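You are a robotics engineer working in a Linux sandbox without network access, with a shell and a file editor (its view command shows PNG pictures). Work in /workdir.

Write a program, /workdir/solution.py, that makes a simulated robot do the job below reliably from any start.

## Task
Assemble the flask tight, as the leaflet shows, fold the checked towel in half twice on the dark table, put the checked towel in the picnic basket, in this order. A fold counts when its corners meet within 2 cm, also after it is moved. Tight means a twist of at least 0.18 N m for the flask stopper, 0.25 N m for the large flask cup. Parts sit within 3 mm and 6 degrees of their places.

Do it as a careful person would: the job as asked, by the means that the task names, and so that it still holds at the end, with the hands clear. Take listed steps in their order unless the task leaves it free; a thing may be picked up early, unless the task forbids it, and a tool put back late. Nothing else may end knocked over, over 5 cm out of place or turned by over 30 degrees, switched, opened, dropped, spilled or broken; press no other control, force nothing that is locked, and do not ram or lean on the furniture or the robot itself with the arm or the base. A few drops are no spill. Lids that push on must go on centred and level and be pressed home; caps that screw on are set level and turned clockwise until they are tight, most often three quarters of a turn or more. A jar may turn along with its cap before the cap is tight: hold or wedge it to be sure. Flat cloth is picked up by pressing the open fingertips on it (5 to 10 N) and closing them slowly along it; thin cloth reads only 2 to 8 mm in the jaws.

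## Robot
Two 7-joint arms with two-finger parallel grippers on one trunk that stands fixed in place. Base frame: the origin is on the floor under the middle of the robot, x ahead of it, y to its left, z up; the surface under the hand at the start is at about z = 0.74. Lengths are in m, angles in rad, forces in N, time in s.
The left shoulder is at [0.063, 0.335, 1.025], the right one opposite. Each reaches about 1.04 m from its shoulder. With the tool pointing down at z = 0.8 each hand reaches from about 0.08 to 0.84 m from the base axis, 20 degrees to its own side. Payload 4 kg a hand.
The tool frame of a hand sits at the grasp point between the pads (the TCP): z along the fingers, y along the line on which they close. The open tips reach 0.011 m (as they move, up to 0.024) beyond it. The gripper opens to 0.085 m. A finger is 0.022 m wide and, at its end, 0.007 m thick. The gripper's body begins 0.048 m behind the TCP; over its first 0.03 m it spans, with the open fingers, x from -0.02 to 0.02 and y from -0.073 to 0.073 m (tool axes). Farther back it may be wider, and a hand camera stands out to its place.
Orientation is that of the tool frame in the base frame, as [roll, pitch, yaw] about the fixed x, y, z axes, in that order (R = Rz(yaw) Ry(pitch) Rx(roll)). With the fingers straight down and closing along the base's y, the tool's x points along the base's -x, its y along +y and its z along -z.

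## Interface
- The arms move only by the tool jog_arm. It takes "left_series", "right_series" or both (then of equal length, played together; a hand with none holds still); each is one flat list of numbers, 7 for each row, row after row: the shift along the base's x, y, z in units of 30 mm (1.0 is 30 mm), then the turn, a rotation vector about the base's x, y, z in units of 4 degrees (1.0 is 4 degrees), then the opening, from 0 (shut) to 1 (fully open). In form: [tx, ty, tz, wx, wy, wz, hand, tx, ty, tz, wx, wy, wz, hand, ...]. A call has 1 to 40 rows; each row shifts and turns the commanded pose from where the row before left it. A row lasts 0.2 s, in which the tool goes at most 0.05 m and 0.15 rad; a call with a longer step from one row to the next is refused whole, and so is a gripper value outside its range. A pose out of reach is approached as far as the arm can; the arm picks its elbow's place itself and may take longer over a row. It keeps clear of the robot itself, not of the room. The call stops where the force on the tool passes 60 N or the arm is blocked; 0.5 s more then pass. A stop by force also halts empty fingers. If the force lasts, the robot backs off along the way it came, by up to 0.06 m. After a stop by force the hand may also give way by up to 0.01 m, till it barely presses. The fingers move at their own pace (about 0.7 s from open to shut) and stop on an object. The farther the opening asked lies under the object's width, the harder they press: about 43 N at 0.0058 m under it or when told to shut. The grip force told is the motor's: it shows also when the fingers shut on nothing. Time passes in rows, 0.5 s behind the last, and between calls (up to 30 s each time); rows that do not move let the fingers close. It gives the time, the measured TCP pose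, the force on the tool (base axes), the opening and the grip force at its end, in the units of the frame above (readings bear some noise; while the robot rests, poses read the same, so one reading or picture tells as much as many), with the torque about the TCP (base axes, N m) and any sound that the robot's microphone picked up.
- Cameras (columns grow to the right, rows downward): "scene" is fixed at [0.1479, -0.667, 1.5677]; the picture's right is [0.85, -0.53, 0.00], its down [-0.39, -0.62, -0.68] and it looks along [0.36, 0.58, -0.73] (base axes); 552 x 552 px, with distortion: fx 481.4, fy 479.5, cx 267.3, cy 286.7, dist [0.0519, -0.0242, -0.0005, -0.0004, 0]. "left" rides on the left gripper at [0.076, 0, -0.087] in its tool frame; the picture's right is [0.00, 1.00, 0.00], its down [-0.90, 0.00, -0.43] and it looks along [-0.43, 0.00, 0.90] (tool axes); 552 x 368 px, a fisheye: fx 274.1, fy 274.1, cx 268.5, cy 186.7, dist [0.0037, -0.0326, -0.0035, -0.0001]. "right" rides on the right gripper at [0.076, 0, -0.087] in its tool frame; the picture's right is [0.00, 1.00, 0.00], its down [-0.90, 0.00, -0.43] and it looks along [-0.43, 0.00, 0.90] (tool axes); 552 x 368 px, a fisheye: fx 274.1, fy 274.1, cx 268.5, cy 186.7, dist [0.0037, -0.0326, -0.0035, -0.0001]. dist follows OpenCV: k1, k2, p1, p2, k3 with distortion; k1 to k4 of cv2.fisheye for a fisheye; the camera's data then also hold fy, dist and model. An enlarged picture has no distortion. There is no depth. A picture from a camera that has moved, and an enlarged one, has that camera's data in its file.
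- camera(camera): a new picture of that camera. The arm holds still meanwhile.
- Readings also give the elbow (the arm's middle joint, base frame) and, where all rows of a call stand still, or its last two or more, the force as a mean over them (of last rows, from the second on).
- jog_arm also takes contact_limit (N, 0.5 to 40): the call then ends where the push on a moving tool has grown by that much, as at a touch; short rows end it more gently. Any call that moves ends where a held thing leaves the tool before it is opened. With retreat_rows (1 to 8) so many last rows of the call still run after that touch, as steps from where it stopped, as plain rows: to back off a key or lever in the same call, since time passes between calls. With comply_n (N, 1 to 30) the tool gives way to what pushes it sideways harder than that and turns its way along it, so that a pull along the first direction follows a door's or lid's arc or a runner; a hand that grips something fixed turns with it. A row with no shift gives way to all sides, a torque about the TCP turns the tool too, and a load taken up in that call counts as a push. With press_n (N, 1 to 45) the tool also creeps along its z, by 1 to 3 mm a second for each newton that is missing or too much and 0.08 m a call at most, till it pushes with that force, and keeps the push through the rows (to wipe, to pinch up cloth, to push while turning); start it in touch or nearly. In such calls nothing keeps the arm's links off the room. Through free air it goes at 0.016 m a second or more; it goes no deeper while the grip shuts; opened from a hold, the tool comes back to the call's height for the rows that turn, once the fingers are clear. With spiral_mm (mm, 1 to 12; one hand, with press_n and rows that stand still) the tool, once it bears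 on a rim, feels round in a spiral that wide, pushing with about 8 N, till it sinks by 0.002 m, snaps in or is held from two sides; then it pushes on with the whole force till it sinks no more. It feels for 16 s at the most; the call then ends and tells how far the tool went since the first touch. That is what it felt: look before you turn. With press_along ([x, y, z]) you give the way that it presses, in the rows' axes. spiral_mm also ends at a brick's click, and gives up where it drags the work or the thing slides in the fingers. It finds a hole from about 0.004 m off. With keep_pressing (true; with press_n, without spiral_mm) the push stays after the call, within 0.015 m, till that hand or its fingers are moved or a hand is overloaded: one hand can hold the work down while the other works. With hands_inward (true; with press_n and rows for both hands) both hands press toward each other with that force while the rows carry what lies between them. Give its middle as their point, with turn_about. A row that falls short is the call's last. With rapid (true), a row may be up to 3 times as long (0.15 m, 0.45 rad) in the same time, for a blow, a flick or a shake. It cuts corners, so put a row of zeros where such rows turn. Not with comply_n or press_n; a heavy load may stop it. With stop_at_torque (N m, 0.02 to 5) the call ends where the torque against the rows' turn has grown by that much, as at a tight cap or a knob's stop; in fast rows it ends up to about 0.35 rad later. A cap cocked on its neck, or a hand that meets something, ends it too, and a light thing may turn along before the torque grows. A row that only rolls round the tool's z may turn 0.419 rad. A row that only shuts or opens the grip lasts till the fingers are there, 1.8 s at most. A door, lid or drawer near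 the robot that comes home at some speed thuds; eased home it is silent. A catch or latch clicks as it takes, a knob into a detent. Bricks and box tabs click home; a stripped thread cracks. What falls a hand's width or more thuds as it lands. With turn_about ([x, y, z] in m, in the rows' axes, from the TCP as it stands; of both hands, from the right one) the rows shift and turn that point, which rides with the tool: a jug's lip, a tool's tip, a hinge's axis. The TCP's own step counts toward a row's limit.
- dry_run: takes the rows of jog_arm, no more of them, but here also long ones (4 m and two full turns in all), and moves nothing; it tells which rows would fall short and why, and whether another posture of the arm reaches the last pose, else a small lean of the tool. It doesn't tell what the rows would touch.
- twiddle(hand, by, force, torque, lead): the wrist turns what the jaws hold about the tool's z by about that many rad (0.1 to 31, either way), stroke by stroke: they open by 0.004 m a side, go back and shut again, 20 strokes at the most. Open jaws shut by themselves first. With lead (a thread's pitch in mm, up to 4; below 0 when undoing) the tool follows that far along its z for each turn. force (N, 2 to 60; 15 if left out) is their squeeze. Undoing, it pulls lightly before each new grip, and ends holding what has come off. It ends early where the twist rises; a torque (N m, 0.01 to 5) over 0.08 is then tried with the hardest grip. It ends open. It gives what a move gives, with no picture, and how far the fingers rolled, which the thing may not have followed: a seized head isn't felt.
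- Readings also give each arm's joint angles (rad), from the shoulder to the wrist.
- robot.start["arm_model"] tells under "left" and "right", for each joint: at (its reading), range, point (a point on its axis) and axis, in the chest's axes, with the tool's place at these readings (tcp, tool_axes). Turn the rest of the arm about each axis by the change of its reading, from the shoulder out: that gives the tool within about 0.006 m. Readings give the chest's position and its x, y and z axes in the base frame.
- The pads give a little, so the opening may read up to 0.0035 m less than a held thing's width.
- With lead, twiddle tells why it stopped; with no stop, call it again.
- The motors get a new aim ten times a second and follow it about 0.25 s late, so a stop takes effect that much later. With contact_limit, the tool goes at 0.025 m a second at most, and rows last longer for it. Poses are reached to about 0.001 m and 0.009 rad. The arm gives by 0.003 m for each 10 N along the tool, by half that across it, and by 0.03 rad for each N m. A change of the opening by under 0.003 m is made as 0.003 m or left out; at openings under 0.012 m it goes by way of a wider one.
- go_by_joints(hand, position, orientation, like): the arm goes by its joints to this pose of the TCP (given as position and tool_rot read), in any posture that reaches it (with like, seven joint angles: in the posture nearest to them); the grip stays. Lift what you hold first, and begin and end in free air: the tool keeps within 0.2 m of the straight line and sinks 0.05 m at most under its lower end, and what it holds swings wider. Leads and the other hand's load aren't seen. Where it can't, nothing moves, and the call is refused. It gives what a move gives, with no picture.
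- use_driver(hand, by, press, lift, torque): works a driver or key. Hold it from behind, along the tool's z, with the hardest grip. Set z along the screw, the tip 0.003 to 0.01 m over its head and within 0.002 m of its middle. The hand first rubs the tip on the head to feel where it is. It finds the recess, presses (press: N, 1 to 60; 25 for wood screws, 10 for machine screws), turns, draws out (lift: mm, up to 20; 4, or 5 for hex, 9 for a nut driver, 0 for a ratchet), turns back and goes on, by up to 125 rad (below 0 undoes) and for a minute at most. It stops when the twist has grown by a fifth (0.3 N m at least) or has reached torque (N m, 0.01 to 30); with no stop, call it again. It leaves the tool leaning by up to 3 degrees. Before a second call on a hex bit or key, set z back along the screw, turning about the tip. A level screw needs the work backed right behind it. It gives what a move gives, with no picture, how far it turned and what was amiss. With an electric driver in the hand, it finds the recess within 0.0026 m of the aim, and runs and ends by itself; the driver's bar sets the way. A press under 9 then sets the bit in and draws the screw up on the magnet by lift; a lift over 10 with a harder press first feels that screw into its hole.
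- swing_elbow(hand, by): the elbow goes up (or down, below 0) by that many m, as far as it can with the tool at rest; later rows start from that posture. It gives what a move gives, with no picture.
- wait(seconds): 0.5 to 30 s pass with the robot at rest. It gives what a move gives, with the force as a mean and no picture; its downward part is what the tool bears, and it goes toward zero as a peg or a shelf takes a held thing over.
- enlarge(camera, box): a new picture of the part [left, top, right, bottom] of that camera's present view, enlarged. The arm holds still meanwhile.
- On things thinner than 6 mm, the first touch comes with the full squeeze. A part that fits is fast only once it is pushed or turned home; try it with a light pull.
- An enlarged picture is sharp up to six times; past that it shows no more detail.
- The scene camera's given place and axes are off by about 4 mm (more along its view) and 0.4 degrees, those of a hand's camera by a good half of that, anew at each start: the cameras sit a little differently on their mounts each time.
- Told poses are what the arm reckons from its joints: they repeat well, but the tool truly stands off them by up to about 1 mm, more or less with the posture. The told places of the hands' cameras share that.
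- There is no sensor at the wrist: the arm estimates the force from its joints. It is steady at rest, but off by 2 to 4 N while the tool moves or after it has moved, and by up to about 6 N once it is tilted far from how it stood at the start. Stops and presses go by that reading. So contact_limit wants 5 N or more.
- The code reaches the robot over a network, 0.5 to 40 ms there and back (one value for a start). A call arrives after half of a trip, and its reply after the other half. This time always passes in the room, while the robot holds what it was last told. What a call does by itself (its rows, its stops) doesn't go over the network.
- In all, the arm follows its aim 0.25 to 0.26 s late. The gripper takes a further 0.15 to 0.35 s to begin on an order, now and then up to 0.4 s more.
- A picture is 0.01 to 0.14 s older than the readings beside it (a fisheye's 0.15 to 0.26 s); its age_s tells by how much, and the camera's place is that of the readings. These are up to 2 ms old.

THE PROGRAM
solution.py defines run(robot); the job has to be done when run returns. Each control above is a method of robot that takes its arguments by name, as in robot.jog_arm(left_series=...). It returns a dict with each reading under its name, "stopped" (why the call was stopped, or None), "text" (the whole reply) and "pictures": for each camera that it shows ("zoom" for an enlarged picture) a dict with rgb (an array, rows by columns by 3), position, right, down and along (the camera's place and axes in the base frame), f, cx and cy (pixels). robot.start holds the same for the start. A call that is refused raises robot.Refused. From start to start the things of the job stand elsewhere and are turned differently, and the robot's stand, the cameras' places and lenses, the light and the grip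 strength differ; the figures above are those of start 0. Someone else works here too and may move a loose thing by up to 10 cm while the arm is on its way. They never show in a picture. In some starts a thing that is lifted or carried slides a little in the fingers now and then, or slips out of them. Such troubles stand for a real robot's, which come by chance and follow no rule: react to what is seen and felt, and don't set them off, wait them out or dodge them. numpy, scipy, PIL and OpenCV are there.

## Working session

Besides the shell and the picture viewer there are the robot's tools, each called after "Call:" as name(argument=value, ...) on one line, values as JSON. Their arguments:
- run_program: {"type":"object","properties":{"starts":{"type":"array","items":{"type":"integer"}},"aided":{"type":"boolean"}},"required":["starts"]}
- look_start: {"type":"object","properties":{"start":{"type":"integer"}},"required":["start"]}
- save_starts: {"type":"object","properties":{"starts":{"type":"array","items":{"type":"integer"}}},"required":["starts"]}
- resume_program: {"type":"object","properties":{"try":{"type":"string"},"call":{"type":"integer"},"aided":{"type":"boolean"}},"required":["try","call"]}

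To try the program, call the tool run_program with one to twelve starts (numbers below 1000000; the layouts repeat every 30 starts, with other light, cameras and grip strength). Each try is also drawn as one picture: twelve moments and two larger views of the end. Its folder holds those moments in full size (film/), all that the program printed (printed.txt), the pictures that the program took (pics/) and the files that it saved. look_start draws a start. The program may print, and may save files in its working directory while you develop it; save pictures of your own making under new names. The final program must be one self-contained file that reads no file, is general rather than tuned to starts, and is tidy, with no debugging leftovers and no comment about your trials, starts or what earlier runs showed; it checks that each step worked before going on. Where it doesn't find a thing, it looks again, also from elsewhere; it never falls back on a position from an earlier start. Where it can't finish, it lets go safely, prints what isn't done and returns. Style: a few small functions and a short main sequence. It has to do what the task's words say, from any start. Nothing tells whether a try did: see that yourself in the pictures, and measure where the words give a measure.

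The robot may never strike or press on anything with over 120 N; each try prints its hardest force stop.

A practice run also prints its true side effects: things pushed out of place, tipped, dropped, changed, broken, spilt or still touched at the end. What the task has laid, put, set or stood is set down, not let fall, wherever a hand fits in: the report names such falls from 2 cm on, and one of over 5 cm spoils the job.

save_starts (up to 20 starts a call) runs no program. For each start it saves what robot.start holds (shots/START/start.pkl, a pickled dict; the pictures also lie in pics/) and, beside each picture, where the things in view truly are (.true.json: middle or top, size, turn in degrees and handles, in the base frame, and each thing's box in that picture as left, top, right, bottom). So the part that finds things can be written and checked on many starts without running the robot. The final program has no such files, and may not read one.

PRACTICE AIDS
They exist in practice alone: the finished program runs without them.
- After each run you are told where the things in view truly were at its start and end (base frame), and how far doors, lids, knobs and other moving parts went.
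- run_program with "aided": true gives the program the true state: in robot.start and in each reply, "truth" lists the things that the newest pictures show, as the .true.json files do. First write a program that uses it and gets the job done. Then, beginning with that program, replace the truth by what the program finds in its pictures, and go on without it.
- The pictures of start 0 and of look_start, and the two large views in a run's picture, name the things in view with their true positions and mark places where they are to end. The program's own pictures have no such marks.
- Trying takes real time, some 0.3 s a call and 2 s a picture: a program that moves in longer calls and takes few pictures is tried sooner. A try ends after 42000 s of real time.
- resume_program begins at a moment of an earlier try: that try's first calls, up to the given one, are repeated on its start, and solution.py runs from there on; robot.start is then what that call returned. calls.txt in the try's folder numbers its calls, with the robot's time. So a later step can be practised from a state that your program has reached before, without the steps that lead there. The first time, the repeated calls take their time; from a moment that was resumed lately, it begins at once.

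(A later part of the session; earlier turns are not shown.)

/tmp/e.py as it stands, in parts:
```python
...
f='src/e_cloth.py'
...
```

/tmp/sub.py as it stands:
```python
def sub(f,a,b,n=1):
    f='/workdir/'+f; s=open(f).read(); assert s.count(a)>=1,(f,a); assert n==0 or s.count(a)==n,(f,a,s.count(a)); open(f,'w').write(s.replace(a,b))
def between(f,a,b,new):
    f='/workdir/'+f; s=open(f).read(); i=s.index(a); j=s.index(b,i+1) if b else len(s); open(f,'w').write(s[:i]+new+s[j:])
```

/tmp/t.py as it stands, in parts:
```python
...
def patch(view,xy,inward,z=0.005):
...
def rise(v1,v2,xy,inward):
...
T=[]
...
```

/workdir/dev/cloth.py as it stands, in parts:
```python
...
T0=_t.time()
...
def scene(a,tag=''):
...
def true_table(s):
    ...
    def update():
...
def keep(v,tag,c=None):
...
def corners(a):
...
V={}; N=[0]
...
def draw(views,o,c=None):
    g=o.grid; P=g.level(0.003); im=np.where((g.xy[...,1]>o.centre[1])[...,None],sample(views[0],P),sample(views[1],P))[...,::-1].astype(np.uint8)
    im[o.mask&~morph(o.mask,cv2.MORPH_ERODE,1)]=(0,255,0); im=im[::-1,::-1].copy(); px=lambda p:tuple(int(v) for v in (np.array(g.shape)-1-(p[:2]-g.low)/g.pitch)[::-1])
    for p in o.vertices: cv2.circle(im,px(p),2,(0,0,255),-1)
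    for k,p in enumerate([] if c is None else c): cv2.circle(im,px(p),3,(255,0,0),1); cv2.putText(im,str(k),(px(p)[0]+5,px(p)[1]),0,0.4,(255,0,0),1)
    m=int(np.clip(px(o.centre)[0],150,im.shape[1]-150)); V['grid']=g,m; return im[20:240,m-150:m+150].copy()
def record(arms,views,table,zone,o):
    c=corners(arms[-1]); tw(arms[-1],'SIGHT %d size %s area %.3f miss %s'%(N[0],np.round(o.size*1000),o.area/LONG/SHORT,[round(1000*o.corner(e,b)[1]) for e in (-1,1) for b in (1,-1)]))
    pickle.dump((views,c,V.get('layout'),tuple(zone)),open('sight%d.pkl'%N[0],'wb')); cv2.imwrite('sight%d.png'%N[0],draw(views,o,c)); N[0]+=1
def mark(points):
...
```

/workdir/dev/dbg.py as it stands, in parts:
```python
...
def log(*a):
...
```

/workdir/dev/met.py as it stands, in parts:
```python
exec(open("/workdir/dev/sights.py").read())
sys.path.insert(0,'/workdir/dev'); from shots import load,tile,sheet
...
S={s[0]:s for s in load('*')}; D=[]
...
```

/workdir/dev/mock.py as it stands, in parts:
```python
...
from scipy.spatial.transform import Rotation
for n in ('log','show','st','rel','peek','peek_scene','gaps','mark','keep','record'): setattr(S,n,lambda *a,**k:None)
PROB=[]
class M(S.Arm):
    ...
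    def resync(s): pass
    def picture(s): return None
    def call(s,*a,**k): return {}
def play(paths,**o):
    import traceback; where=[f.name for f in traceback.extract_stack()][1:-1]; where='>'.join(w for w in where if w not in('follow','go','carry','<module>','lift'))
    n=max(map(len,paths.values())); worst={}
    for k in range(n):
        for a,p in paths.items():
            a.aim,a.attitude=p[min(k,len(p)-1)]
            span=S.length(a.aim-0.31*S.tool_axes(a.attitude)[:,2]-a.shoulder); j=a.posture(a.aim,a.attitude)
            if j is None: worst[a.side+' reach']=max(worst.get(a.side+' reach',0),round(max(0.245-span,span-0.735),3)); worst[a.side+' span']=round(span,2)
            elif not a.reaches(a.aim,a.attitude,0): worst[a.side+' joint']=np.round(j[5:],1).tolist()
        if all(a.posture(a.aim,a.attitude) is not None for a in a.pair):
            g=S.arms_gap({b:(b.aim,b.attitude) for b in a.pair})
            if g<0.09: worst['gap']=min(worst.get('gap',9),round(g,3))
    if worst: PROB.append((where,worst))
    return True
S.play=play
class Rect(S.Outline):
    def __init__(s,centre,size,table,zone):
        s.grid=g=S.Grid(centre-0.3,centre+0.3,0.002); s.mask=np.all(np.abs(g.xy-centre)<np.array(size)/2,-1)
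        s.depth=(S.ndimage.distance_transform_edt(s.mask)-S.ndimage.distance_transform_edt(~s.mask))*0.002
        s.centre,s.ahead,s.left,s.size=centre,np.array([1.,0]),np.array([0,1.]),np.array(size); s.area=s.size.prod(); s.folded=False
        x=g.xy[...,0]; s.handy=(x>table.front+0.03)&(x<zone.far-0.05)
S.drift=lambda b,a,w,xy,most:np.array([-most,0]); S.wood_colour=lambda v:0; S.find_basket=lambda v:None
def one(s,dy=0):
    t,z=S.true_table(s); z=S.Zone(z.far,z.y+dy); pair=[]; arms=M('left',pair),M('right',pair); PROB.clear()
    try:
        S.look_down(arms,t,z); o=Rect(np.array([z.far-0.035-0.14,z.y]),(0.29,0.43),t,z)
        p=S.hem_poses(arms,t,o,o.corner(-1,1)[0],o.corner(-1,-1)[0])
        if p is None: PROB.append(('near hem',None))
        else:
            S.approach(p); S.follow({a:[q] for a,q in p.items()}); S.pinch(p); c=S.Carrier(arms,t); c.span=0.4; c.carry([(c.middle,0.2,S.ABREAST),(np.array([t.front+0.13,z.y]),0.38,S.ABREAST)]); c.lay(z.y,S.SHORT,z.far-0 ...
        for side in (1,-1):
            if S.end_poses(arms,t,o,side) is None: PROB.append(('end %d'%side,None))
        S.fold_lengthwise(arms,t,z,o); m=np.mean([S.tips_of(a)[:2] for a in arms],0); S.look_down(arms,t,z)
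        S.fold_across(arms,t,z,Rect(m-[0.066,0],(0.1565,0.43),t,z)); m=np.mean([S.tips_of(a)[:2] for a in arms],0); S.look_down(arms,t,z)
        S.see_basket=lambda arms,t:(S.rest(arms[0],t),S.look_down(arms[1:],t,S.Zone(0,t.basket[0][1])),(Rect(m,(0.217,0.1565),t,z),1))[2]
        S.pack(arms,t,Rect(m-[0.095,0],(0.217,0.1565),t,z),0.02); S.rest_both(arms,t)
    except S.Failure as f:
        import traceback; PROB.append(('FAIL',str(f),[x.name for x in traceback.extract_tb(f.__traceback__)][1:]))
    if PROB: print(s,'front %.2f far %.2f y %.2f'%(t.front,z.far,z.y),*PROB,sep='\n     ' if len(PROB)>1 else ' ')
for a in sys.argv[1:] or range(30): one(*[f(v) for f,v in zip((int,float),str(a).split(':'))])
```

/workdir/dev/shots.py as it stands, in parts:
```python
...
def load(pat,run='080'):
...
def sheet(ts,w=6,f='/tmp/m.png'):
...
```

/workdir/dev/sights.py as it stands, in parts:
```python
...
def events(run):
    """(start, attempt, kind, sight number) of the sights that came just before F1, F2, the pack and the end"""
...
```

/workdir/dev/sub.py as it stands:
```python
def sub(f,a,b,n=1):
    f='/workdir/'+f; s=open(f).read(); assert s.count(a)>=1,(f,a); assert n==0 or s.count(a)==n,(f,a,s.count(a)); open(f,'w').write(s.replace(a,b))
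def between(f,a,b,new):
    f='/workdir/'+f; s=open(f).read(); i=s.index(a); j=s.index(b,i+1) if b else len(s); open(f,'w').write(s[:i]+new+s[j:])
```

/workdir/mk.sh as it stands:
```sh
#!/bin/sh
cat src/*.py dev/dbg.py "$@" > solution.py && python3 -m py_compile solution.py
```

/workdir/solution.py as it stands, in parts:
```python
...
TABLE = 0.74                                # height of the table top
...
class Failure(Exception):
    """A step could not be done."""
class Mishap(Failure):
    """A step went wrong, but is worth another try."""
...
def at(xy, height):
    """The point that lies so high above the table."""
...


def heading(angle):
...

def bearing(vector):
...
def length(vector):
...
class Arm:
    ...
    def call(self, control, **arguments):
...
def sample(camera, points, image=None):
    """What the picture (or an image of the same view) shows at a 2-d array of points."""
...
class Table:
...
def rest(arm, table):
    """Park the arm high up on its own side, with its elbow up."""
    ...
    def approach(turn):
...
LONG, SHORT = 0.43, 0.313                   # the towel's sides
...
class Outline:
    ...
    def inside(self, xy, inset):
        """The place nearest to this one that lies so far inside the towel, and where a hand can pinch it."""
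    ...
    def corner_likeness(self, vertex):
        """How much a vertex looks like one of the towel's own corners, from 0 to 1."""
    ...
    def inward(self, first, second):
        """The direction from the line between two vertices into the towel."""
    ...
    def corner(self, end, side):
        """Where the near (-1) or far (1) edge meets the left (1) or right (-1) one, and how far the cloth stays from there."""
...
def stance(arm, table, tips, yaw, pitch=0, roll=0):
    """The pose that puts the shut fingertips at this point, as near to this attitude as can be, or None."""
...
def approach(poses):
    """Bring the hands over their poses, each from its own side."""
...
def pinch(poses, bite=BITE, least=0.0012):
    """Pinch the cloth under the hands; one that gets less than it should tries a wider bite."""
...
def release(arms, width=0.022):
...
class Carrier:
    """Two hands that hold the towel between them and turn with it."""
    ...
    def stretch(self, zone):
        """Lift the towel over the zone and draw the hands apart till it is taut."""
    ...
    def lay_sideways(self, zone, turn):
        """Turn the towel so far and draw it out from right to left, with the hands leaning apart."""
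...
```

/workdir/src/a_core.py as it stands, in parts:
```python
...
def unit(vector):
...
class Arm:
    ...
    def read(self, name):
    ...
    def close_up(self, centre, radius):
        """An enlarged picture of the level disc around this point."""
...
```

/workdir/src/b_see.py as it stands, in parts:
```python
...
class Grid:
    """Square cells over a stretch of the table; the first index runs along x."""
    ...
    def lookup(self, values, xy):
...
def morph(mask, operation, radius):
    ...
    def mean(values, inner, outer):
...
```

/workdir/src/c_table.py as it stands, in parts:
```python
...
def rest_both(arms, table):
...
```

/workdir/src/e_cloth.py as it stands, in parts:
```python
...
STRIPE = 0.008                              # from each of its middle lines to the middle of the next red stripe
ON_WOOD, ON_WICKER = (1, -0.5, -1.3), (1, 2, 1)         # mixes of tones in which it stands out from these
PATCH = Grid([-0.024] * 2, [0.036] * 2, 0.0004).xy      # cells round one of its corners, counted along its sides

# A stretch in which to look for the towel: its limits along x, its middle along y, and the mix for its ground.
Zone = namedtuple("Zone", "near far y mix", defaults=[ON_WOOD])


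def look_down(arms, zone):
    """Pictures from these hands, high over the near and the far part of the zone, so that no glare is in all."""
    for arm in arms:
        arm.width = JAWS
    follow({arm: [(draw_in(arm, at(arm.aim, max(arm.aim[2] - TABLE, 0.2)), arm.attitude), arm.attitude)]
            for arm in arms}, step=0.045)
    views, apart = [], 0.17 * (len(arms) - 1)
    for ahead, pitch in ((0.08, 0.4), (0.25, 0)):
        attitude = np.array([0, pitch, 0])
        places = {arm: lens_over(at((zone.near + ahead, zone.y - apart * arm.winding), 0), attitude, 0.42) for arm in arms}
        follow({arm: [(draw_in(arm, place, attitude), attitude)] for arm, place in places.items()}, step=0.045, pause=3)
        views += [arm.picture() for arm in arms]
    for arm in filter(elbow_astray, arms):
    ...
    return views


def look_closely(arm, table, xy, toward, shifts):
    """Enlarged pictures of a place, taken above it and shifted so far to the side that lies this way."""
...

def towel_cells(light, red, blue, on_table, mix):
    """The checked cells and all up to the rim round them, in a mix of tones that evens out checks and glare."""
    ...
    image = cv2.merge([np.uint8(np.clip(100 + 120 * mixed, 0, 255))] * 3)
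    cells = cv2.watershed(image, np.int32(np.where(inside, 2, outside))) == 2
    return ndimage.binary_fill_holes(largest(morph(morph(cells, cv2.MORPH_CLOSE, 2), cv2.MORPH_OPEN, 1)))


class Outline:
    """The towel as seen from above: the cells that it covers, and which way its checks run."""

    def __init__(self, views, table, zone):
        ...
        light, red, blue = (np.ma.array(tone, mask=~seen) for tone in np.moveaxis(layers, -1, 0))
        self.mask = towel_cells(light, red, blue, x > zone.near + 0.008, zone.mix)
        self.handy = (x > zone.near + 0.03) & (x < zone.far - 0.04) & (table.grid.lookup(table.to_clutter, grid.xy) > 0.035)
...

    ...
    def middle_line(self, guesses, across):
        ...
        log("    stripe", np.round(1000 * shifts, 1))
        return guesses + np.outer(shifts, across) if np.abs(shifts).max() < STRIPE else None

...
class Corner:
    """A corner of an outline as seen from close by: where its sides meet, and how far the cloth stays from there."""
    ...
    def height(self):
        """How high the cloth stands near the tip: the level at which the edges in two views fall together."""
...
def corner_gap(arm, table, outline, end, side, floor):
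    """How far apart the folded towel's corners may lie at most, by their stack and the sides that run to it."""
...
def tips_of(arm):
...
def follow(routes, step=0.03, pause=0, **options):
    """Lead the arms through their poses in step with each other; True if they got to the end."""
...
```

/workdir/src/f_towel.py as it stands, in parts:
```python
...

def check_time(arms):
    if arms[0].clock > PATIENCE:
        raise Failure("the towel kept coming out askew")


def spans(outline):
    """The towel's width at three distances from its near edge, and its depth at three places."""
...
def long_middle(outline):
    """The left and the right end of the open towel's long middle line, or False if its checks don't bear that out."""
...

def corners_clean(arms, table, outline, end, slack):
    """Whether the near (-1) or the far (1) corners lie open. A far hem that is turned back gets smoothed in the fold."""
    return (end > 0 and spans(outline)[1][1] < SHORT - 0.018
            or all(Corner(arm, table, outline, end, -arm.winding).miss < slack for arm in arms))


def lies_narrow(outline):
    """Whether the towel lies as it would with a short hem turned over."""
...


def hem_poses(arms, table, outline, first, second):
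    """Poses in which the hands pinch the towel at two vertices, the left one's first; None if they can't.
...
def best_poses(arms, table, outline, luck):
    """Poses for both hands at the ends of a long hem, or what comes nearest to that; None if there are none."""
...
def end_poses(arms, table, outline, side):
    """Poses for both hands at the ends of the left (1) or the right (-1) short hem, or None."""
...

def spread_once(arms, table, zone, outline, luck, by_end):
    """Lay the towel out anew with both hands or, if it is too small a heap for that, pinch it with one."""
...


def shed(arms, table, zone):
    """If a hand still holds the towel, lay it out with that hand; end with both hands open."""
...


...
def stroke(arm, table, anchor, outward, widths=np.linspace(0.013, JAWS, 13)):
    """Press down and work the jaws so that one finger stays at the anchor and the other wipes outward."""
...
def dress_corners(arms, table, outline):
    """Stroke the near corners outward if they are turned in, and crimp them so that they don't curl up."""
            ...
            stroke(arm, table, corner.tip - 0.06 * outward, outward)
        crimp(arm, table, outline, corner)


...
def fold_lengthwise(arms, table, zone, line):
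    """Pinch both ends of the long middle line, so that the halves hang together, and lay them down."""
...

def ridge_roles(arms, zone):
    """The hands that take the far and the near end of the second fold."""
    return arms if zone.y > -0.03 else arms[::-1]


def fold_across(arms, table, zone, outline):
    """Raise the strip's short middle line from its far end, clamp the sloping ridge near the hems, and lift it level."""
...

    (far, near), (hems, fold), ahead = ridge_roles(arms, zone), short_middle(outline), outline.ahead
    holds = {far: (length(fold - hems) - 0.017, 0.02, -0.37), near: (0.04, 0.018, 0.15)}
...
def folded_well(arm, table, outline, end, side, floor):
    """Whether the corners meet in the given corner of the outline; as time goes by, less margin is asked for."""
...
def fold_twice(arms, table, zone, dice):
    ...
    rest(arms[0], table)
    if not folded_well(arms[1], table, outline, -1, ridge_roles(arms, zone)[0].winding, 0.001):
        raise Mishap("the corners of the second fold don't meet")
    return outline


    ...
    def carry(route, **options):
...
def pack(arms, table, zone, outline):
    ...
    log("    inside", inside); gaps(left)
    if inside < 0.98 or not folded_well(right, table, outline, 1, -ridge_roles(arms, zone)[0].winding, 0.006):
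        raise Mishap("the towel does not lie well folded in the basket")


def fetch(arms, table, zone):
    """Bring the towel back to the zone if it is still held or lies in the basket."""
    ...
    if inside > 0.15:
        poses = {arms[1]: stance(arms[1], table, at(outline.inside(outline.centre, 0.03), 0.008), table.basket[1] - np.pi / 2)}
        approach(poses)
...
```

View /tmp/m.png

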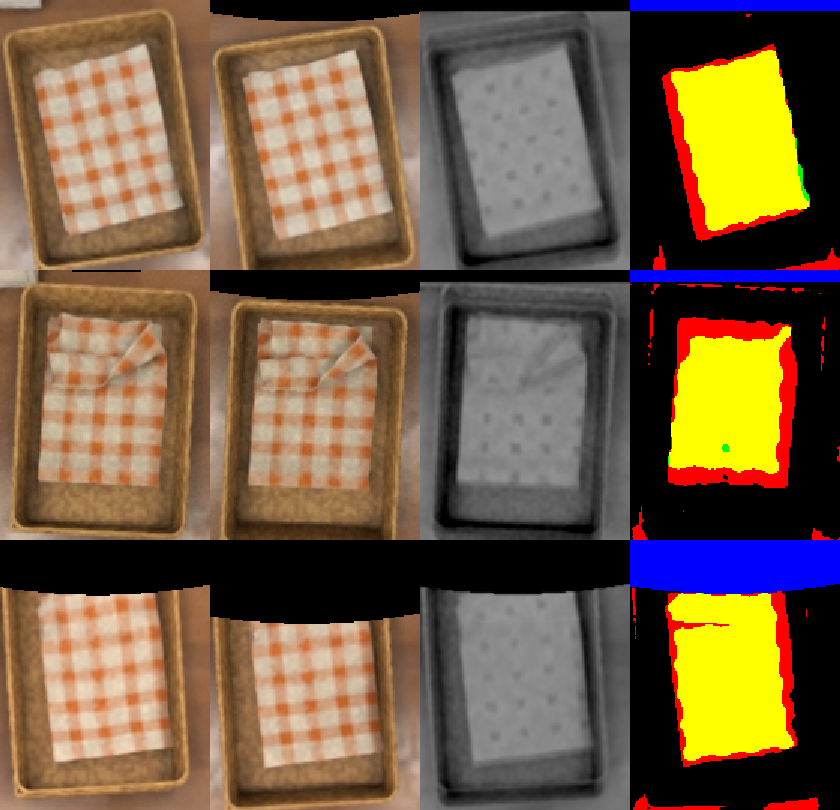

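```bash
cd /workdir && cat > /tmp/t5.py <<'E'
exec(open("/workdir/dev/sights.py").read())
from multiprocessing import Pool
src=open('/workdir/src/e_cloth.py').read(); fn=src[src.index('def towel_cells'):src.index('class Outline')]
new=fn.replace('np.where(inside, 2, outside)','np.where(inside, 2, outside | (mixed < ground - 0.1) & ~morph(inside, cv2.MORPH_DILATE, 4))')
def job(f):
    views,c,lay,z=pickle.load(open(f,'rb')); table,z0=true_table(lay); bask=abs(z[1]-z0.y)>0.05
    zone=Zone(z[0]-0.345,z[0],z[1],ON_WICKER) if bask else Zone(table.front,*z); R=[]
    for code in (fn,new):
        exec(code,globals())
        try: o=Outline(views,table,zone)
        except Mishap: return f,bask,None
        R.append(o)
    return f,bask,(R[0].mask^R[1].mask).sum(),np.round(1000*R[0].size),np.round(1000*R[1].size)
fs=sorted(glob.glob('/workdir/runs/080_start*/sight*.pkl'))
with Pool(8) as p: R=p.map(job,fs)
print(len(R),'unchanged',sum(1 for r in R if r[2] is not None and r[2]<30))
for r in R:
    if r[2] is None or r[2]>=30: print(r[0][23:],*r[1:])
E
nproc; time python3 /tmp/t5.py
```

```text
2
209 unchanged 84
100/sight1.pkl False 32 [204. 404.] [204. 404.]
100/sight11.pkl False 50 [182. 157.] [182. 157.]
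100/sight12.pkl False 131 [148. 248.] [157. 225.]
100/sight13.pkl False 365 [232. 159.] [219. 155.]
100/sight14.pkl False 373 [234. 161.] [216. 163.]
100/sight15.pkl False 281 [225. 167.] [227. 164.]
100/sight16.pkl False 333 [249. 165.] [232. 166.]
100/sight17.pkl False 85 [279. 185.] [278. 185.]
100/sight18.pkl False 57 [285. 220.] [284. 220.]
100/sight19.pkl False 70 [304. 227.] [303. 227.]
100/sight2.pkl False 221 [284. 444.] [282. 446.]
100/sight20.pkl False 109 [296. 430.] [294. 430.]
100/sight4.pkl False 79 [287. 468.] [285. 466.]
100/sight5.pkl False 62 [272. 432.] [272. 432.]
103/sight0.pkl False 59 [224. 196.] [224. 196.]
103/sight10.pkl False 321 [314. 436.] [310. 438.]
103/sight14.pkl True 898 [219. 197.] [220. 165.]
103/sight15.pkl False 114 [167. 181.] [152. 181.]
103/sight17.pkl False 232 [196. 276.] [195. 276.]
103/sight18.pkl False 116 [308. 226.] [308. 226.]
103/sight19.pkl False 138 [267. 434.] [267. 434.]
103/sight2.pkl False 49 [309. 427.] [310. 427.]
103/sight20.pkl False 54 [266. 441.] [266. 441.]
103/sight21.pkl False 460 [300. 436.] [300. 436.]
103/sight22.pkl False 87 [299. 438.] [298. 438.]
103/sight3.pkl False 660 [335. 317.] [332. 315.]
103/sight4.pkl False 113 [289. 428.] [289. 428.]
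103/sight5.pkl False 593 [314. 431.] [312. 431.]
103/sight6.pkl False 159 [312. 432.] [312. 432.]
103/sight9.pkl False 123 [310. 434.] [316. 434.]
106/sight0.pkl False 39 [254. 187.] [255. 187.]
106/sight1.pkl False 95 [310. 260.] [310. 260.]
106/sight10.pkl False 97 [286. 407.] [285. 407.]
106/sight13.pkl False 43 [290. 402.] [290. 402.]
106/sight14.pkl False 149 [286. 404.] [286. 404.]
106/sight16.pkl False 53 [310. 404.] [313. 404.]
106/sight18.pkl False 64 [283. 405.] [283. 405.]
106/sight4.pkl False 83 [314. 414.] [315. 401.]
106/sight7.pkl False 58 [236. 478.] [236. 478.]
106/sight8.pkl False 140 [265. 408.] [274. 408.]
106/sight9.pkl False 111 [282. 412.] [277. 412.]
109/sight0.pkl False 68 [248. 180.] [248. 180.]
109/sight1.pkl False 335 [242. 374.] [242. 376.]
109/sight10.pkl True 45 [231. 160.] [231. 161.]
109/sight11.pkl True 42 [229. 160.] [229. 160.]
109/sight12.pkl False 121 [158. 214.] [153. 216.]
109/sight13.pkl False 166 [278. 253.] [278. 252.]
109/sight14.pkl False 698 [257. 420.] [250. 418.]
109/sight15.pkl False 34 [283. 404.] [281. 404.]
109/sight3.pkl False 85 [332. 300.] [330. 300.]
109/sight4.pkl False 53 [188. 418.] [188. 418.]
109/sight6.pkl False 550 [307. 434.] [312. 433.]
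109/sight7.pkl False 415 [309. 429.] [313. 429.]
111/sight0.pkl False 188 [231. 200.] [230. 201.]
111/sight1.pkl False 31 [269. 368.] [269. 369.]
111/sight11.pkl False 80 [175. 232.] [176. 231.]
111/sight12.pkl False 87 [339. 171.] [339. 171.]
111/sight13.pkl False 48 [411. 285.] [411. 285.]
111/sight14.pkl False 81 [318. 431.] [318. 429.]
111/sight16.pkl False 232 [318. 435.] [323. 435.]
111/sight17.pkl False 542 [332. 438.] [332. 438.]
111/sight20.pkl False 235 [318. 435.] [320. 435.]
111/sight4.pkl False 112 [320. 435.] [318. 437.]
111/sight6.pkl False 139 [344. 439.] [336. 440.]
114/sight0.pkl False 50 [230. 187.] [230. 187.]
114/sight1.pkl False 120 [228. 192.] [228. 191.]
114/sight10.pkl False 139 [285. 440.] [285. 440.]
114/sight18.pkl False 30 [178. 343.] [178. 343.]
114/sight19.pkl False 142 [315. 320.] [316. 320.]
114/sight3.pkl False 307 [226. 410.] [226. 410.]
114/sight4.pkl False 645 [226. 400.] [225. 400.]
114/sight5.pkl False 83 [243. 393.] [241. 393.]
114/sight6.pkl False 80 [236. 414.] [236. 416.]
114/sight7.pkl False 33 [174. 464.] [174. 464.]
114/sight8.pkl False 196 [348. 243.] [348. 242.]
114/sight9.pkl False 33 [212. 482.] [212. 482.]
117/sight11.pkl False 41 [328. 175.] [325. 175.]
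117/sight12.pkl False 505 [328. 195.] [328. 195.]
117/sight13.pkl False 527 [222. 472.] [221. 472.]
117/sight14.pkl False 75 [287. 422.] [287. 422.]
117/sight18.pkl False 74 [263. 433.] [263. 433.]
117/sight2.pkl False 262 [314. 431.] [311. 431.]
117/sight3.pkl False 434 [313. 434.] [310. 436.]
117/sight5.pkl False 33 [153. 218.] [153. 218.]
117/sight6.pkl False 32 [159. 218.] [159. 219.]
117/sight7.pkl False 31 [236. 223.] [236. 223.]
117/sight8.pkl False 64 [254. 242.] [250. 242.]
117/sight9.pkl False 40 [332. 165.] [333. 165.]
119/sight0.pkl False 529 [241. 210.] [244. 203.]
119/sight1.pkl False 993 [258. 456.] [258. 456.]
119/sight10.pkl False 348 [146. 316.] [146. 316.]
119/sight11.pkl False 290 [336. 239.] [336. 225.]
119/sight12.pkl False 1249 [308. 422.] [308. 422.]
119/sight14.pkl False 30 [228. 462.] [228. 462.]
119/sight15.pkl False 111 [222. 464.] [222. 464.]
119/sight4.pkl False 391 [206. 409.] [205. 407.]
119/sight5.pkl False 181 [228. 478.] [228. 478.]
119/sight6.pkl False 131 [142. 276.] [142. 276.]
119/sight7.pkl False 222 [138. 280.] [138. 280.]
119/sight8.pkl False 71 [144. 280.] [144. 280.]
119/sight9.pkl False 598 [142. 296.] [142. 296.]
94/sight0.pkl False 66 [206. 227.] [206. 225.]
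94/sight1.pkl False 153 [304. 325.] [306. 324.]
94/sight12.pkl True 158 [259. 160.] [251. 160.]
94/sight13.pkl True 46 [250. 161.] [249. 160.]
94/sight15.pkl False 70 [300. 300.] [300. 299.]
94/sight16.pkl False 32 [314. 420.] [315. 420.]
94/sight17.pkl False 33 [318. 441.] [318. 441.]
94/sight18.pkl False 102 [316. 431.] [318. 431.]
94/sight2.pkl False 89 [369. 308.] [367. 307.]
94/sight23.pkl False 77 [214. 270.] [215. 270.]
98/sight0.pkl False 303 [235. 183.] [226. 188.]
98/sight10.pkl False 32 [384. 309.] [384. 309.]
98/sight11.pkl False 555 [363. 314.] [364. 314.]
98/sight13.pkl False 69 [308. 481.] [308. 478.]
98/sight14.pkl False 376 [310. 429.] [310. 429.]
98/sight15.pkl False 272 [311. 429.] [311. 429.]
98/sight2.pkl False 555 [266. 364.] [266. 364.]
98/sight3.pkl False 62 [264. 352.] [264. 352.]
98/sight4.pkl False 67 [265. 400.] [265. 400.]
98/sight5.pkl False 45 [329. 316.] [331. 316.]
98/sight6.pkl False 461 [290. 436.] [290. 438.]
98/sight7.pkl False 107 [382. 315.] [382. 315.]
98/sight8.pkl False 78 [380. 266.] [381. 266.]
98/sight9.pkl False 62 [382. 267.] [382. 267.]
real	1m39.273s
user	3m11.168s
sys	0m3.565s
```

```bash
cd /workdir && cat > /tmp/e3.py <<'E'
import sys; sys.path.insert(0,'/workdir/dev')
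from sub import sub,between
A,B,C,D,E_,F,G=('src/'+n+'.py' for n in('a_core','b_see','c_table','d_flask','e_cloth','f_towel','g_main'))
between(E_,'ON_WOOD, ON_WICKER =','def look_down','''PATCH = Grid([-0.024] * 2, [0.036] * 2, 0.0004).xy      # cells round one of its corners, counted along its sides

# What the towel lies on. mix: of tones, in which it stands out from that; reach: cells within which its rim is sought.
Ground = namedtuple("Ground", "mix reach")
WOOD, WICKER = Ground((1, -0.5, -1.3), 20), Ground((1, 2, 1), 3)

# A stretch in which to look for the towel: its limits along x and its middle along y.
Zone = namedtuple("Zone", "near far y ground", defaults=[WOOD])


''')
sub(E_,'def towel_cells(light, red, blue, on_table, mix):','def towel_cells(light, red, blue, on_table, mix, reach):')
sub(E_,'np.where(inside, 2, outside)','np.where(inside, 2, outside | ~morph(inside, cv2.MORPH_DILATE, reach))')
sub(E_,'x > zone.near + 0.008, zone.mix)','x > zone.near + 0.008, *zone.ground)')
sub(E_,'np.abs(shifts).max() < STRIPE else','np.abs(shifts).max() < 0.9 * STRIPE else')
sub(F,'ON_WICKER','WICKER')
between(F,'def corners_clean','def lies_narrow','''def corners_clean(arms, table, outline, end, slack):
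    """Whether neither of the near (-1) or the far (1) corners is turned in."""
    return all(Corner(arm, table, outline, end, -arm.winding).miss < slack for arm in arms)


''')
E
python3 /tmp/e3.py; cat > /tmp/t5.py <<'E'
exec(open("/workdir/dev/sights.py").read())
out=[]
for d,k,kind,n in events('080'):
    if kind!='basket': continue
    views,c,lay,z=pickle.load(open(f'{d}/sight{n}.pkl','rb')); table,_=true_table(lay); o=Outline(views,table,Zone(z[0]-0.345,z[0],z[1],WICKER)); out.append((np.round(1000*o.size).astype(int).tolist(),round(o.area/LONG/SHORT*4,2)))
print(out)
E
python3 /tmp/t5.py; grep -A12 'ATTEMPT 1' runs/080_start100/log.txt | cut -c1-170;
```

```text
[([222, 160], np.float64(0.95)), ([220, 165], np.float64(0.96)), ([215, 164], np.float64(0.95)), ([232, 161], np.float64(1.02)), ([232, 170], np.float64(1.09)), ([236, 174], np.float64(1.12)), ([224, 162], np.float64(1.03)), ([234, 160], np.float64(1.05))]
ATTEMPT 1 kind 1 lean 0.4 0.45 roll -0.1 real 2220
elbow reset right [-0.201  0.374 -0.59   1.386  0.208  1.445 -0.386]
SIGHT 10 size [215. 180.] area 0.239 miss [5, 4, -3, 3] t 670.4 real 2228 [[708,-169,6],[704,-166,8],[705,-164,19],[696,-168,6]] open 0.26 
    lifted 50 r 6.1/25
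elbow reset left [-0.178  0.314 -0.302  1.412  0.093  1.429 -0.12 ]
elbow reset right [ 0.276  0.625 -0.705  1.028  0.386  1.606 -0.866]
SIGHT 11 size [182. 157.] area 0.160 miss [19, 12, 15, -2] t 720.8 real 2575 [[453,297,3],[441,306,2],[419,319,1],[502,338,1]] open 0.17 
    widths [0.15 0.13 0.  ] depths [0.108 0.161 0.105]
    lifted 50 l 13.3/38
elbow reset right [ 0.283  0.625 -0.696  1.026  0.384  1.609 -0.86 ]
SIGHT 12 size [148. 248.] area 0.188 miss [38, 5, 5, 32] t 763.0 real 2770 [[479,-65,7],[485,-60,14],[469,-57,25],[537,93,13]] open 0.19 
    widths [0.197 0.048 0.   ] depths [0.094 0.126 0.04 ]
    lifted 50 l 2.3/39 r 5.5/24
```

```bash
cd /workdir && cat > /tmp/t6.py <<'E'
src=open('/tmp/t.py').read(); exec(src[:src.index('T=[]')])
CELLS=Grid([-0.012]*2,[0.058]*2,0.0004).xy; T=[]
for n in ('100.0_packet','103.1_packet','114.0_packet','103.2_packet','100.0_basket','103.1_basket'):
    v,c,xy,a,b=D[n+'_k']; I=np.array([a,b]); z,q=rise(v,D[n+'_m'][0],xy,I)
    for view in (v,D[n+'_m'][0]):
        rgb=patch(view,xy,I); im=np.clip(rgb*190/np.percentile(rgb,90),0,255).astype(np.uint8)[...,::-1].copy(); cv2.putText(im,n,(1,10),0,0.35,(255,0,0),1); T.append(im[:175,:175])
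    h=cv2.applyColorMap(np.uint8(np.clip(z/0.026,0,1)*255),cv2.COLORMAP_JET); h[q<0.7]=0; T.append(h[:175,:175])
sheet(T,6)
E
python3 /tmp/t6.py
```

```text
(no output)
```

View /tmp/m.png

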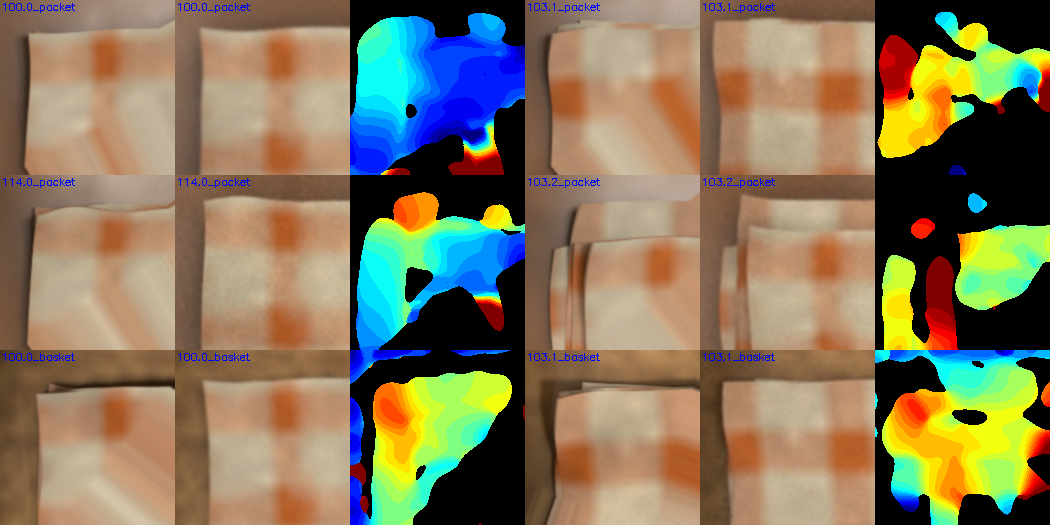

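```bash
cd /workdir && cat > /tmp/z2.py <<'E'
import glob,re,json,numpy as np
R=[]
for d in sorted(glob.glob('runs/0[5-8]*_start*')):
    last=None
    try: L=open(d+'/log.txt').read().split('\n')
    except: continue
    for l in L:
        m=re.match(r'SIGHT .*? (\[\[.*\]\])',l)
        if not m: continue
        c=np.array(json.loads(m[1])); i=np.argsort(c[:,0]); n=sorted(i[:2],key=lambda k:-c[k,1]); f=sorted(i[2:],key=lambda k:-c[k,1])
        w=np.linalg.norm(c[n[0]]-c[n[1]]); w2=np.linalg.norm(c[f[0]]-c[f[1]]); dd=c[f,0].mean()-c[n,0].mean()
        if 418<w<440 and 400<w2<440 and dd>230 and c[:,2].min()>=0:
            key=tuple(c[n,:2].ravel()//4)
            if last is None or np.abs(c[n,:2]-last).max()>6: R.append((d[5:8],c[n[0],2],c[n[1],2],n[0],n[1]))
            last=c[n,:2]
print(len(R))
for run in sorted({r[0] for r in R}):
    Q=[r for r in R if r[0]==run]; print(run,' '.join('%d/%d(%d%d)'%r[1:] for r in Q))
A=np.array([r[1:] for r in R]); print((A[:,:2]>=5).mean(0))
for k in range(4): print(k,np.mean(np.r_[A[A[:,2]==k,0],A[A[:,3]==k,1]]>=5))
E
python3 /tmp/z2.py
```

```text
149
052 1/14(01) 8/1(32)
053 1/14(01)
054 2/20(01) 1/1(23) 9/5(32) 1/1(01) 14/11(32) 1/1(01) 16/11(32) 1/13(32) 5/3(01) 1/1(23) 1/8(10) 1/1(23) 1/1(23) 1/1(23) 1/1(01) 1/1(32) 1/3(10) 8/8(23)
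058 4/13(01) 3/1(32) 8/1(10) 2/17(23) 13/4(10) 1/1(32) 1/5(32) 1/1(01) 1/4(32)
069 4/1(32) 1/1(32) 1/1(32) 5/1(01) 1/1(32) 1/17(01) 1/1(32) 1/1(10) 1/3(01) 5/1(32) 1/20(01) 7/1(32) 1/1(32)
074 1/16(23) 1/14(23) 1/1(32) 1/23(01) 1/5(32) 2/1(01) 1/1(01) 1/1(32) 1/8(10) 1/32(01) 1/25(01) 1/1(32) 1/15(01) 1/1(32) 1/1(32) 1/1(32)
078 4/1(23) 1/5(10) 1/1(32) 8/20(23) 5/13(23) 1/3(10) 1/1(32) 1/12(01) 1/16(01) 1/1(32) 1/1(32) 1/1(32) 1/1(32) 1/9(01) 1/9(01) 1/1(32) 1/1(32) 1/1(10) 1/1(10) 1/5(23) 1/1(10) 16/8(32) 9/7(32) 1/3(10) 7/12(01) 6/13(01) 4/19(01) 5/16(01) 6/1(32) 0/1(32) 11/1(01) 1/23(01) 1/22(01) 2/9(23) 2/1(23) 1/7(01) 6/6(10) 4/5(10) 1/17(23) 1/7(01) 1/8(32) 0/8(01) 1/8(01) 15/5(32) 1/1(01) 3/1(32) 1/1(32) 3/8(01) 12/6(32) 4/16(01) 2/7(32) 6/7(32) 8/7(32) 14/7(32) 6/1(32) 6/1(32) 1/8(01) 1/10(01) 6/15(01) 3/15(01) 3/16(01) 2/16(01) 2/15(01) 1/9(10) 5/14(01) 1/1(32) 1/1(32) 1/1(32) 1/9(01)
080 1/13(10) 10/1(01) 6/1(01) 13/15(23) 1/2(32) 2/2(01) 2/3(01) 12/8(23) 10/9(23) 16/5(10) 11/5(10) 9/3(23) 10/1(23) 10/5(01) 1/1(32) 2/3(01) 1/8(10) 3/1(32) 1/4(01) 4/11(10) 7/11(10)
[0.27516779 0.5033557 ]
0 0.3108108108108108
1 0.5675675675675675
2 0.30666666666666664
3 0.37333333333333335
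```

```bash
cd /workdir && cat > /tmp/e4.py <<'E'
import sys; sys.path.insert(0,'/workdir/dev')
from sub import sub,between
A,B,C,D,E_,F,G=('src/'+n+'.py' for n in('a_core','b_see','c_table','d_flask','e_cloth','f_towel','g_main'))
between(F,'def spread_once','def shed','''def pinch_near(arms, table, outline, tip):
    """Pinch the towel near this place with the nearer hand."""
    xy = outline.inside(tip, 0.035 if outline.folded else 0.02)
    arm, other = sorted(arms, key=lambda arm: length(xy - arm.shoulder[:2]))
    rest(other, table)
    poses = {arm: stance(arm, table, at(xy, 0), bearing(xy - arm.shoulder[:2]))}
    mark([xy])
    approach(poses)
    pinch(poses)


def spread_once(arms, table, zone, outline, luck, by_end):
    """Lay the towel out anew with both hands or, if it is too small a heap for that, pinch it with one."""
    poses = by_end and end_poses(arms, table, outline, by_end) or best_poses(arms, table, outline, luck)
    if poses is None:
        return pinch_near(arms, table, outline, max(outline.vertices, key=lambda tip: outline.corner_likeness(tip) + luck()))
    mark([pose[0] for pose in poses.values() if pose])
    approach(poses)
    pinch(poses)
    carrier = Carrier(arms, table)
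    by_far_hem = heading(carrier.axis + np.pi / 2) @ (outline.centre - carrier.middle) < 0
    carrier.stretch(zone)
    if carrier.span > SHORT:
        carrier.lay(zone.y, SHORT, zone.far - 0.035)
    else:
        carrier.lay_sideways(zone, np.pi / 2 if by_far_hem and np.ptp(carrier.yaws) < 1 else -np.pi / 2)
    release(arms)


''')
sub(F,'''def ridge_roles(arms, zone):
    """The hands that take the far and the near end of the second fold."""
    return arms if zone.y > -0.03 else arms[::-1]
''','''def open_side(zone):
    """On which side, left (1) or right (-1), the second fold leaves the towel's corners; that is the near hand's."""
    return -1 if zone.y > -0.03 else 1
''')
sub(F,'(far, near), (hems, fold), ahead = ridge_roles(arms, zone), short_middle','(far, near), (hems, fold), ahead = arms[::-open_side(zone)], short_middle')
sub(F,'''    if not folded_well(arms[1], table, outline, -1, ridge_roles(arms, zone)[0].winding, 0.001):
''','''    if not folded_well(arms[1], table, outline, -1, open_side(zone), 0.001):
        pinch_near(arms, table, outline, outline.corner(-1, open_side(zone))[0])
''')
sub(F,'-ridge_roles(arms, zone)[0].winding','-open_side(zone)')
between(F,'''        poses = {arms[1]: stance(arms[1], table, at(outline.inside(outline.centre''','''        shed(arms, table, zone)''','''        pinch_near(arms, table, outline, outline.corner(1, -open_side(zone))[0])
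''')
sub(F,'''        crimp(arm, table, outline, corner)
''','''        crimp(arm, table, outline, corner)
''')
sub(G,'''        check_time(arms)
        new_attempt''','''        check_time(arms)
        new_attempt''')
sub('dev/cloth.py',"V.get('layout'),tuple(zone))","V.get('layout'),tuple(zone)[:3],zone.ground is WICKER)")
sub('dev/cloth.py',"sample(views[1],P))","sample(views[-1],P))")
E
python3 /tmp/e4.py
cat > dev/x35.py <<'E'
CAP=7200
def check_time(arms):
    if _t.time()-T0>CAP: raise Failure('time')
def new_attempt(arms,k):
    V['k']=k; V['kind']=(V['layout']//2+k)%2; log('ATTEMPT',k,'kind',V['kind'],'t',arms[0].clock,'real',round(_t.time()-T0))
def slim(v): return {k:x for k,x in v.items()}
def keep_corner(arm,c):
    V['nc']=n=V.get('nc',0)+1; t=corners(arm); z=None
    if t is not None: d=length(t[:,:2]-c.tip); z=np.round(1000*(t[d<0.04,2]-TABLE)),np.round(1000*d[d<0.04])
    log('    corner',n,arm.side[0],'miss %.1f'%(1000*c.miss),'true z, off',z)
    pickle.dump((c.views,c.rough,c.inward,t,V['k']),open('corner%d.pkl'%n,'wb'))
def keep_top(arm,view,centre,sides,lines):
    log('    flap %.3f'%np.percentile(lines,99.5)); pickle.dump((view,centre,sides,corners(arm)),open('top%d.pkl'%V['nc'],'wb')); keep(view,'top %d'%V['k'],corners(arm))
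def flat(arms,line):
    c=scene(arms[0],'FLAT'); near=c[np.argsort(c[:,0])[:2],:2]; near=near[np.argsort(-near[:,1])]
    log('   F1 aim',[round(1000*(length(e-n)-SHORT/2),1) for e,n in zip(line,near)])
def strip(arms,o,hems):
    c=scene(arms[0],'STRIP'); log('   F2 aim off',round(1000*(c[:,:2].mean(0)-hems)@o.left,1))
def true_z(arm,xy):
    arm.call('camera',camera='scene'); c=corners(arm); k=np.argmin(length(c[:,:2]-xy)); return c[k]
def crimp_as(kind,arm,table,c):
    a,b=c.inward
    if kind==2: out=-unit(a+b); anchor,w,d=c.tip-0.042*out,0.034,0.008
    else: out=-a; anchor,w,d=c.tip+0.048*a+0.014*b,0.043,(0.008,0.013)[kind]
    stroke(arm,table,anchor,out,[*np.linspace(0.013,w,6),w,w-d/2,w-d,w-d])
def crimp(arm,table,outline,corner):
    for end in (-1,1):
        if end>0 and spans(outline)[1][1+arm.winding]<SHORT-0.016: continue
        for n in range(3):
            if end<0: corner=Corner(arm,table,outline,end,-arm.winding,(0,0.1)); h=corner.height()
            elif n==0: corner=Corner(arm,table,outline,end,-arm.winding); h=np.nan
            p=true_z(arm,corner.tip)
            if p[2]-TABLE<0.0045 and (n or end>0 or (V['layout']+V['k'])%3): log('   CRIMP none',end,arm.side[0],'z %.0f seen %.0f'%(1000*(p[2]-TABLE),1000*h)); break
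            V['cr']=V.get('cr',V['layout'])+1; kind=V['cr']%3; crimp_as(kind,arm,table,corner); q=true_z(arm,corner.tip)
            log('   CRIMP',kind,end,arm.side[0],'n',n,'z %.0f seen %.0f -> %.0f'%(1000*(p[2]-TABLE),1000*h,1000*(q[2]-TABLE)),'moved',np.round(1000*corner.inward@(q-p)[:2]))
_pack=pack
def pack(arms,*a):
    _pack(arms,*a); log('SUCCESS',arms[0].clock,round(_t.time()-T0))
    if _t.time()-T0<CAP-2000: raise Mishap('done')
E
./mk.sh dev/layouts.py dev/cloth.py dev/x35.py && python3 -m pyflakes solution.py 2>&1 | head; sed -n '/^def fetch/,$p' src/f_towel.py
```

```text
python3.13: No module named pyflakes
def fetch(arms, table, zone):
    """Bring the towel back to the zone if it is still held or lies in the basket."""
    shed(arms, table, zone)
    outline, inside = see_basket(arms, table)
    if inside > 0.15:
        pinch_near(arms, table, outline, outline.corner(1, -open_side(zone))[0])
        shed(arms, table, zone)
```

```bash
cd /workdir && python3 - <<'E'
import sys; sys.path.insert(0,'/workdir/dev')
from sub import sub,between
f='dev/mock.py'
sub(f,"'keep','record'): setattr(S,n,lambda *a,**k:None)","'keep','record','flat','strip','keep_corner','keep_top'): setattr(S,n,lambda *a,**k:None)\nS.V.update(kind=1,k=0); S.log=lambda *a,**k:PROB.append(a) if 'no stroke' in str(a[0]) else None")
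sub(f,"    def picture(s): return None","    clock=0; lens_error=np.ones(3)\n    def close_up(s,*a): return None\n    def picture(s): return None")
between(f,'class Rect','for a in sys.argv','''class Rect(S.Outline):
    def __init__(s,centre,size,table,zone,angle=0):
        s.centre,s.ahead,s.left,s.size=centre,S.heading(angle),S.heading(angle+np.pi/2),np.array(size); s.area=s.size.prod(); s.folded=size[1]<0.2
        s.grid=g=S.Grid(centre-0.3,centre+0.3,0.002); s.mask=np.all(np.abs((g.xy-centre)@np.array([s.ahead,s.left]).T)<np.array(size)/2,-1)
        s.depth=(S.ndimage.distance_transform_edt(s.mask)-S.ndimage.distance_transform_edt(~s.mask))*0.002
        x=g.xy[...,0]; s.handy=(x>zone.near+0.03)&(x<zone.far-0.04)&(table.grid.lookup(table.to_clutter,g.xy)>0.035)
    def middle_line(s,g,a): return g
class Corner:
    def __init__(s,arm,table,o,end,side,shifts=(0,)):
        s.tip=o.corner(end,side)[0]; s.inward=np.array([-end*o.ahead,-side*o.left]); s.miss=0.0062
        try: S.look_closely(arm,table,s.tip,s.inward.sum(0),shifts)
        except S.Mishap: PROB.append(('no look',arm.side,end,side,s.tip.round(2)))
    def height(s): return 0
S.Corner=Corner; S.sample=lambda v,p:np.ones(p.shape,np.float32)
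S.crimp=lambda arm,table,o,c:S.crimp_as(0,arm,table,c)
S.drift=lambda b,a,w,xy,most:np.array([-most,0]); S.wood_colour=lambda v:0; S.find_basket=lambda v:None
def one(s,dy=0):
    t,z=S.true_table(s); z=z._replace(y=z.y+dy); pair=[]; arms=M('left',pair),M('right',pair); PROB.clear()
    try:
        S.look_down(arms,z); o=Rect(np.array([z.far-0.035-0.14,z.y]),(0.305,0.43),t,z)
        p=S.hem_poses(arms,t,o,o.corner(-1,1)[0],o.corner(-1,-1)[0])
        if p is None: PROB.append(('near hem',None))
        else:
            S.approach(p); S.follow({a:[q] for a,q in p.items()}); S.pinch(p); c=S.Carrier(arms,t); c.span=0.4; c.carry([(c.middle,0.2,S.ABREAST),(np.array([t.front+0.13,z.y]),0.38,S.ABREAST)]); c.lay(z.y,S.SHORT,z.far-0.035); S.release(arms); S.look_down(arms,z)
        for side in (1,-1):
            if S.end_poses(arms,t,o,side) is None: PROB.append(('end %d'%side,None))
        S.corners_clean(arms,t,o,1,1); S.dress_corners(arms,t,o); S.look_down(arms,z); S.corners_clean(arms,t,o,-1,1)
        S.fold_lengthwise(arms,t,z,S.long_middle(o)); m=np.mean([S.tips_of(a)[:2] for a in arms],0); S.look_down(arms,z)
        S.fold_across(arms,t,z,Rect(m-[0.066,0],(0.1565,0.43),t,z)); m=np.mean([S.tips_of(a)[:2] for a in arms],0); S.look_down(arms,z)
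        o=Rect(m-[0.095,0],(0.217,0.1565),t,z); S.rest(arms[0],t); S.corner_gap(arms[1],t,o,-1,S.open_side(z),0)
        (x,y),ang=t.basket; zb=S.Zone(x-0.16,x+0.185,y); ob=Rect(t.basket[0]+[0.005,0],(0.217,0.1565),t,zb,ang)
        S.see_basket=lambda arms,t:(S.rest(arms[0],t),S.look_down(arms[1:],zb),(ob,1))[2]
        S.pack(arms,t,z,o); S.fetch(arms,t,z); S.rest_both(arms,t)
    except S.Failure as f:
        import traceback; PROB.append(('FAIL',str(f),[x.name for x in traceback.extract_tb(f.__traceback__)][1:]))
    if PROB: print(s,'front %.2f far %.2f y %.2f'%(t.front,z.far,z.y),*PROB,sep='\\n     ' if len(PROB)>1 else ' ')
S.pack=S._pack
''')
E
time (python3 dev/mock.py $(seq 0 14) > /tmp/m1.txt 2>&1 & python3 dev/mock.py $(seq 15 29) > /tmp/m2.txt 2>&1; wait); cat /tmp/m1.txt /tmp/m2.txt | sed 's/np.float64//g' | cut -c1-200 | head -120
```

```text
1 front 0.27 far 0.62 y -0.03 ('one>fold_across', {'left joint': [2.1, -0.6]})
10
     front 0.32 far 0.63 y 0.14
     ('one>fold_across', {'gap': (0.087)})
     ('one>fold_across', {'gap': (0.086)})
21
     front 0.32 far 0.67 y -0.18
     ('one>fold_lengthwise>release', {'left joint': [2.0, 1.1]})
     ('one>fold_across', {'gap': (0.078)})
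     ('one>fold_across', {'gap': (0.077)})
22
     front 0.42 far 0.78 y 0.00
     ('one>fold_lengthwise>release', {'left reach': (0.001), 'left span': (0.74), 'right reach': (0.001), 'right span': (0.74)})
     ('one>look_down', {'left joint': [2.0, 1.4], 'right joint': [2.0, 1.4]})
     ('one>fold_across', {'left reach': (0.015), 'left span': (0.74), 'left joint': [2.0, -0.5]})
29
     front 0.22 far 0.57 y 0.00
     ('    no stroke',)
     ('    no stroke',)
real	0m32.204s
user	1m1.480s
sys	0m0.397s
```

```bash
cd /workdir && sed -i "s/where=\[f.name for f in traceback.extract_stack()\]\[1:-1\]; where='>'.join(w for w in where if w not in('follow','go','carry','<module>','lift'))/where='>'.join(f.name+':'+f.line[:70]*(f.name=='fold_across') for f in traceback.extract_stack()[2:-1] if f.name not in('follow','go','carry','<module>','lift'))/" dev/mock.py && python3 dev/mock.py 1 10 21 22 | sed 's/np.float64//g' | cut -c1-220; python3 - <<'E'
import pickle,glob
s=pickle.load(open(sorted(glob.glob('/workdir/shots/*/start.pkl'))[0],'rb')); print([j['range'] for j in s['arm_model']['left']['joints']] if 'joints' in s['arm_model']['left'] else s['arm_model']['left'])
E
```

```text
1 front 0.27 far 0.62 y -0.03 ('fold_across:follow({arm: [on_ridge(arm, *station) for station in stations] for arm', {'left joint': [2.1, -0.6]})
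10
     front 0.32 far 0.63 y 0.14
     ('fold_across:follow({arm: [on_ridge(arm, *station) for station in stations] for arm', {'gap': (0.087)})
     ('fold_across:carrier.carry([(carrier.middle, LONG / 2 + 0.01, axis) for axis in (ca', {'gap': (0.086)})
21
     front 0.32 far 0.67 y -0.18
     ('fold_lengthwise:>release:', {'left joint': [2.0, 1.1]})
     ('fold_across:follow({arm: [on_ridge(arm, *station) for station in stations] for arm', {'gap': (0.078)})
     ('fold_across:carrier.carry([(carrier.middle, LONG / 2 + 0.01, axis) for axis in (ca', {'gap': (0.077)})
22
     front 0.42 far 0.78 y 0.00
     ('fold_lengthwise:>release:', {'left reach': (0.001), 'left span': (0.74), 'right reach': (0.001), 'right span': (0.74)})
     ('look_down:', {'left joint': [2.0, 1.4], 'right joint': [2.0, 1.4]})
     ('fold_across:follow({arm: [on_ridge(arm, *station) for station in stations] for arm', {'left reach': (0.015), 'left span': (0.74), 'left joint': [2.0, -0.5]})
{'at': [0.53442, 0.26372, 1.10898, 1.46014, -0.23702, 1.55875, -2.57872], 'range': [[-3.05433, 3.05433], [-2.19911, 2.19911], [-3.05433, 3.05433], [0.03491, 2.53073], [-3.05433, 3.05433], [-2.04204, 2.04204], [-3.05433, 3.05433]], 'point': [[0.06, 0.33, -0.1284], [0.0627, 0.3346, 0.0], [0.1132, 0.3122, 0.2031], [0.1637, 0.279, 0.4047], [0.3432, 0.3849, 0.4014], [0.4329, 0.4413, 0.4005], [0.4336, 0.4412, 0.233]], 'axis': [[0.0, 0.0, -1.0], [0.5093, 0.8606, 0.0], [0.2243, -0.1327, 0.9654], [-0.5169, 0.8236, 0.2333], [0.8458, 0.5334, -0.0089], [-0.5334, 0.8459, -0.0016], [0.0035, 0.0003, -1.0]], 'slides': [False, False, False, False, False, False, False], 'tcp': [0.4341, 0.4412, 0.091], 'tool_axes': [[-1.0, 0.0003, -0.0035], [0.0003, 1.0, 0.0003], [0.0035, 0.0003, -1.0]]}
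```

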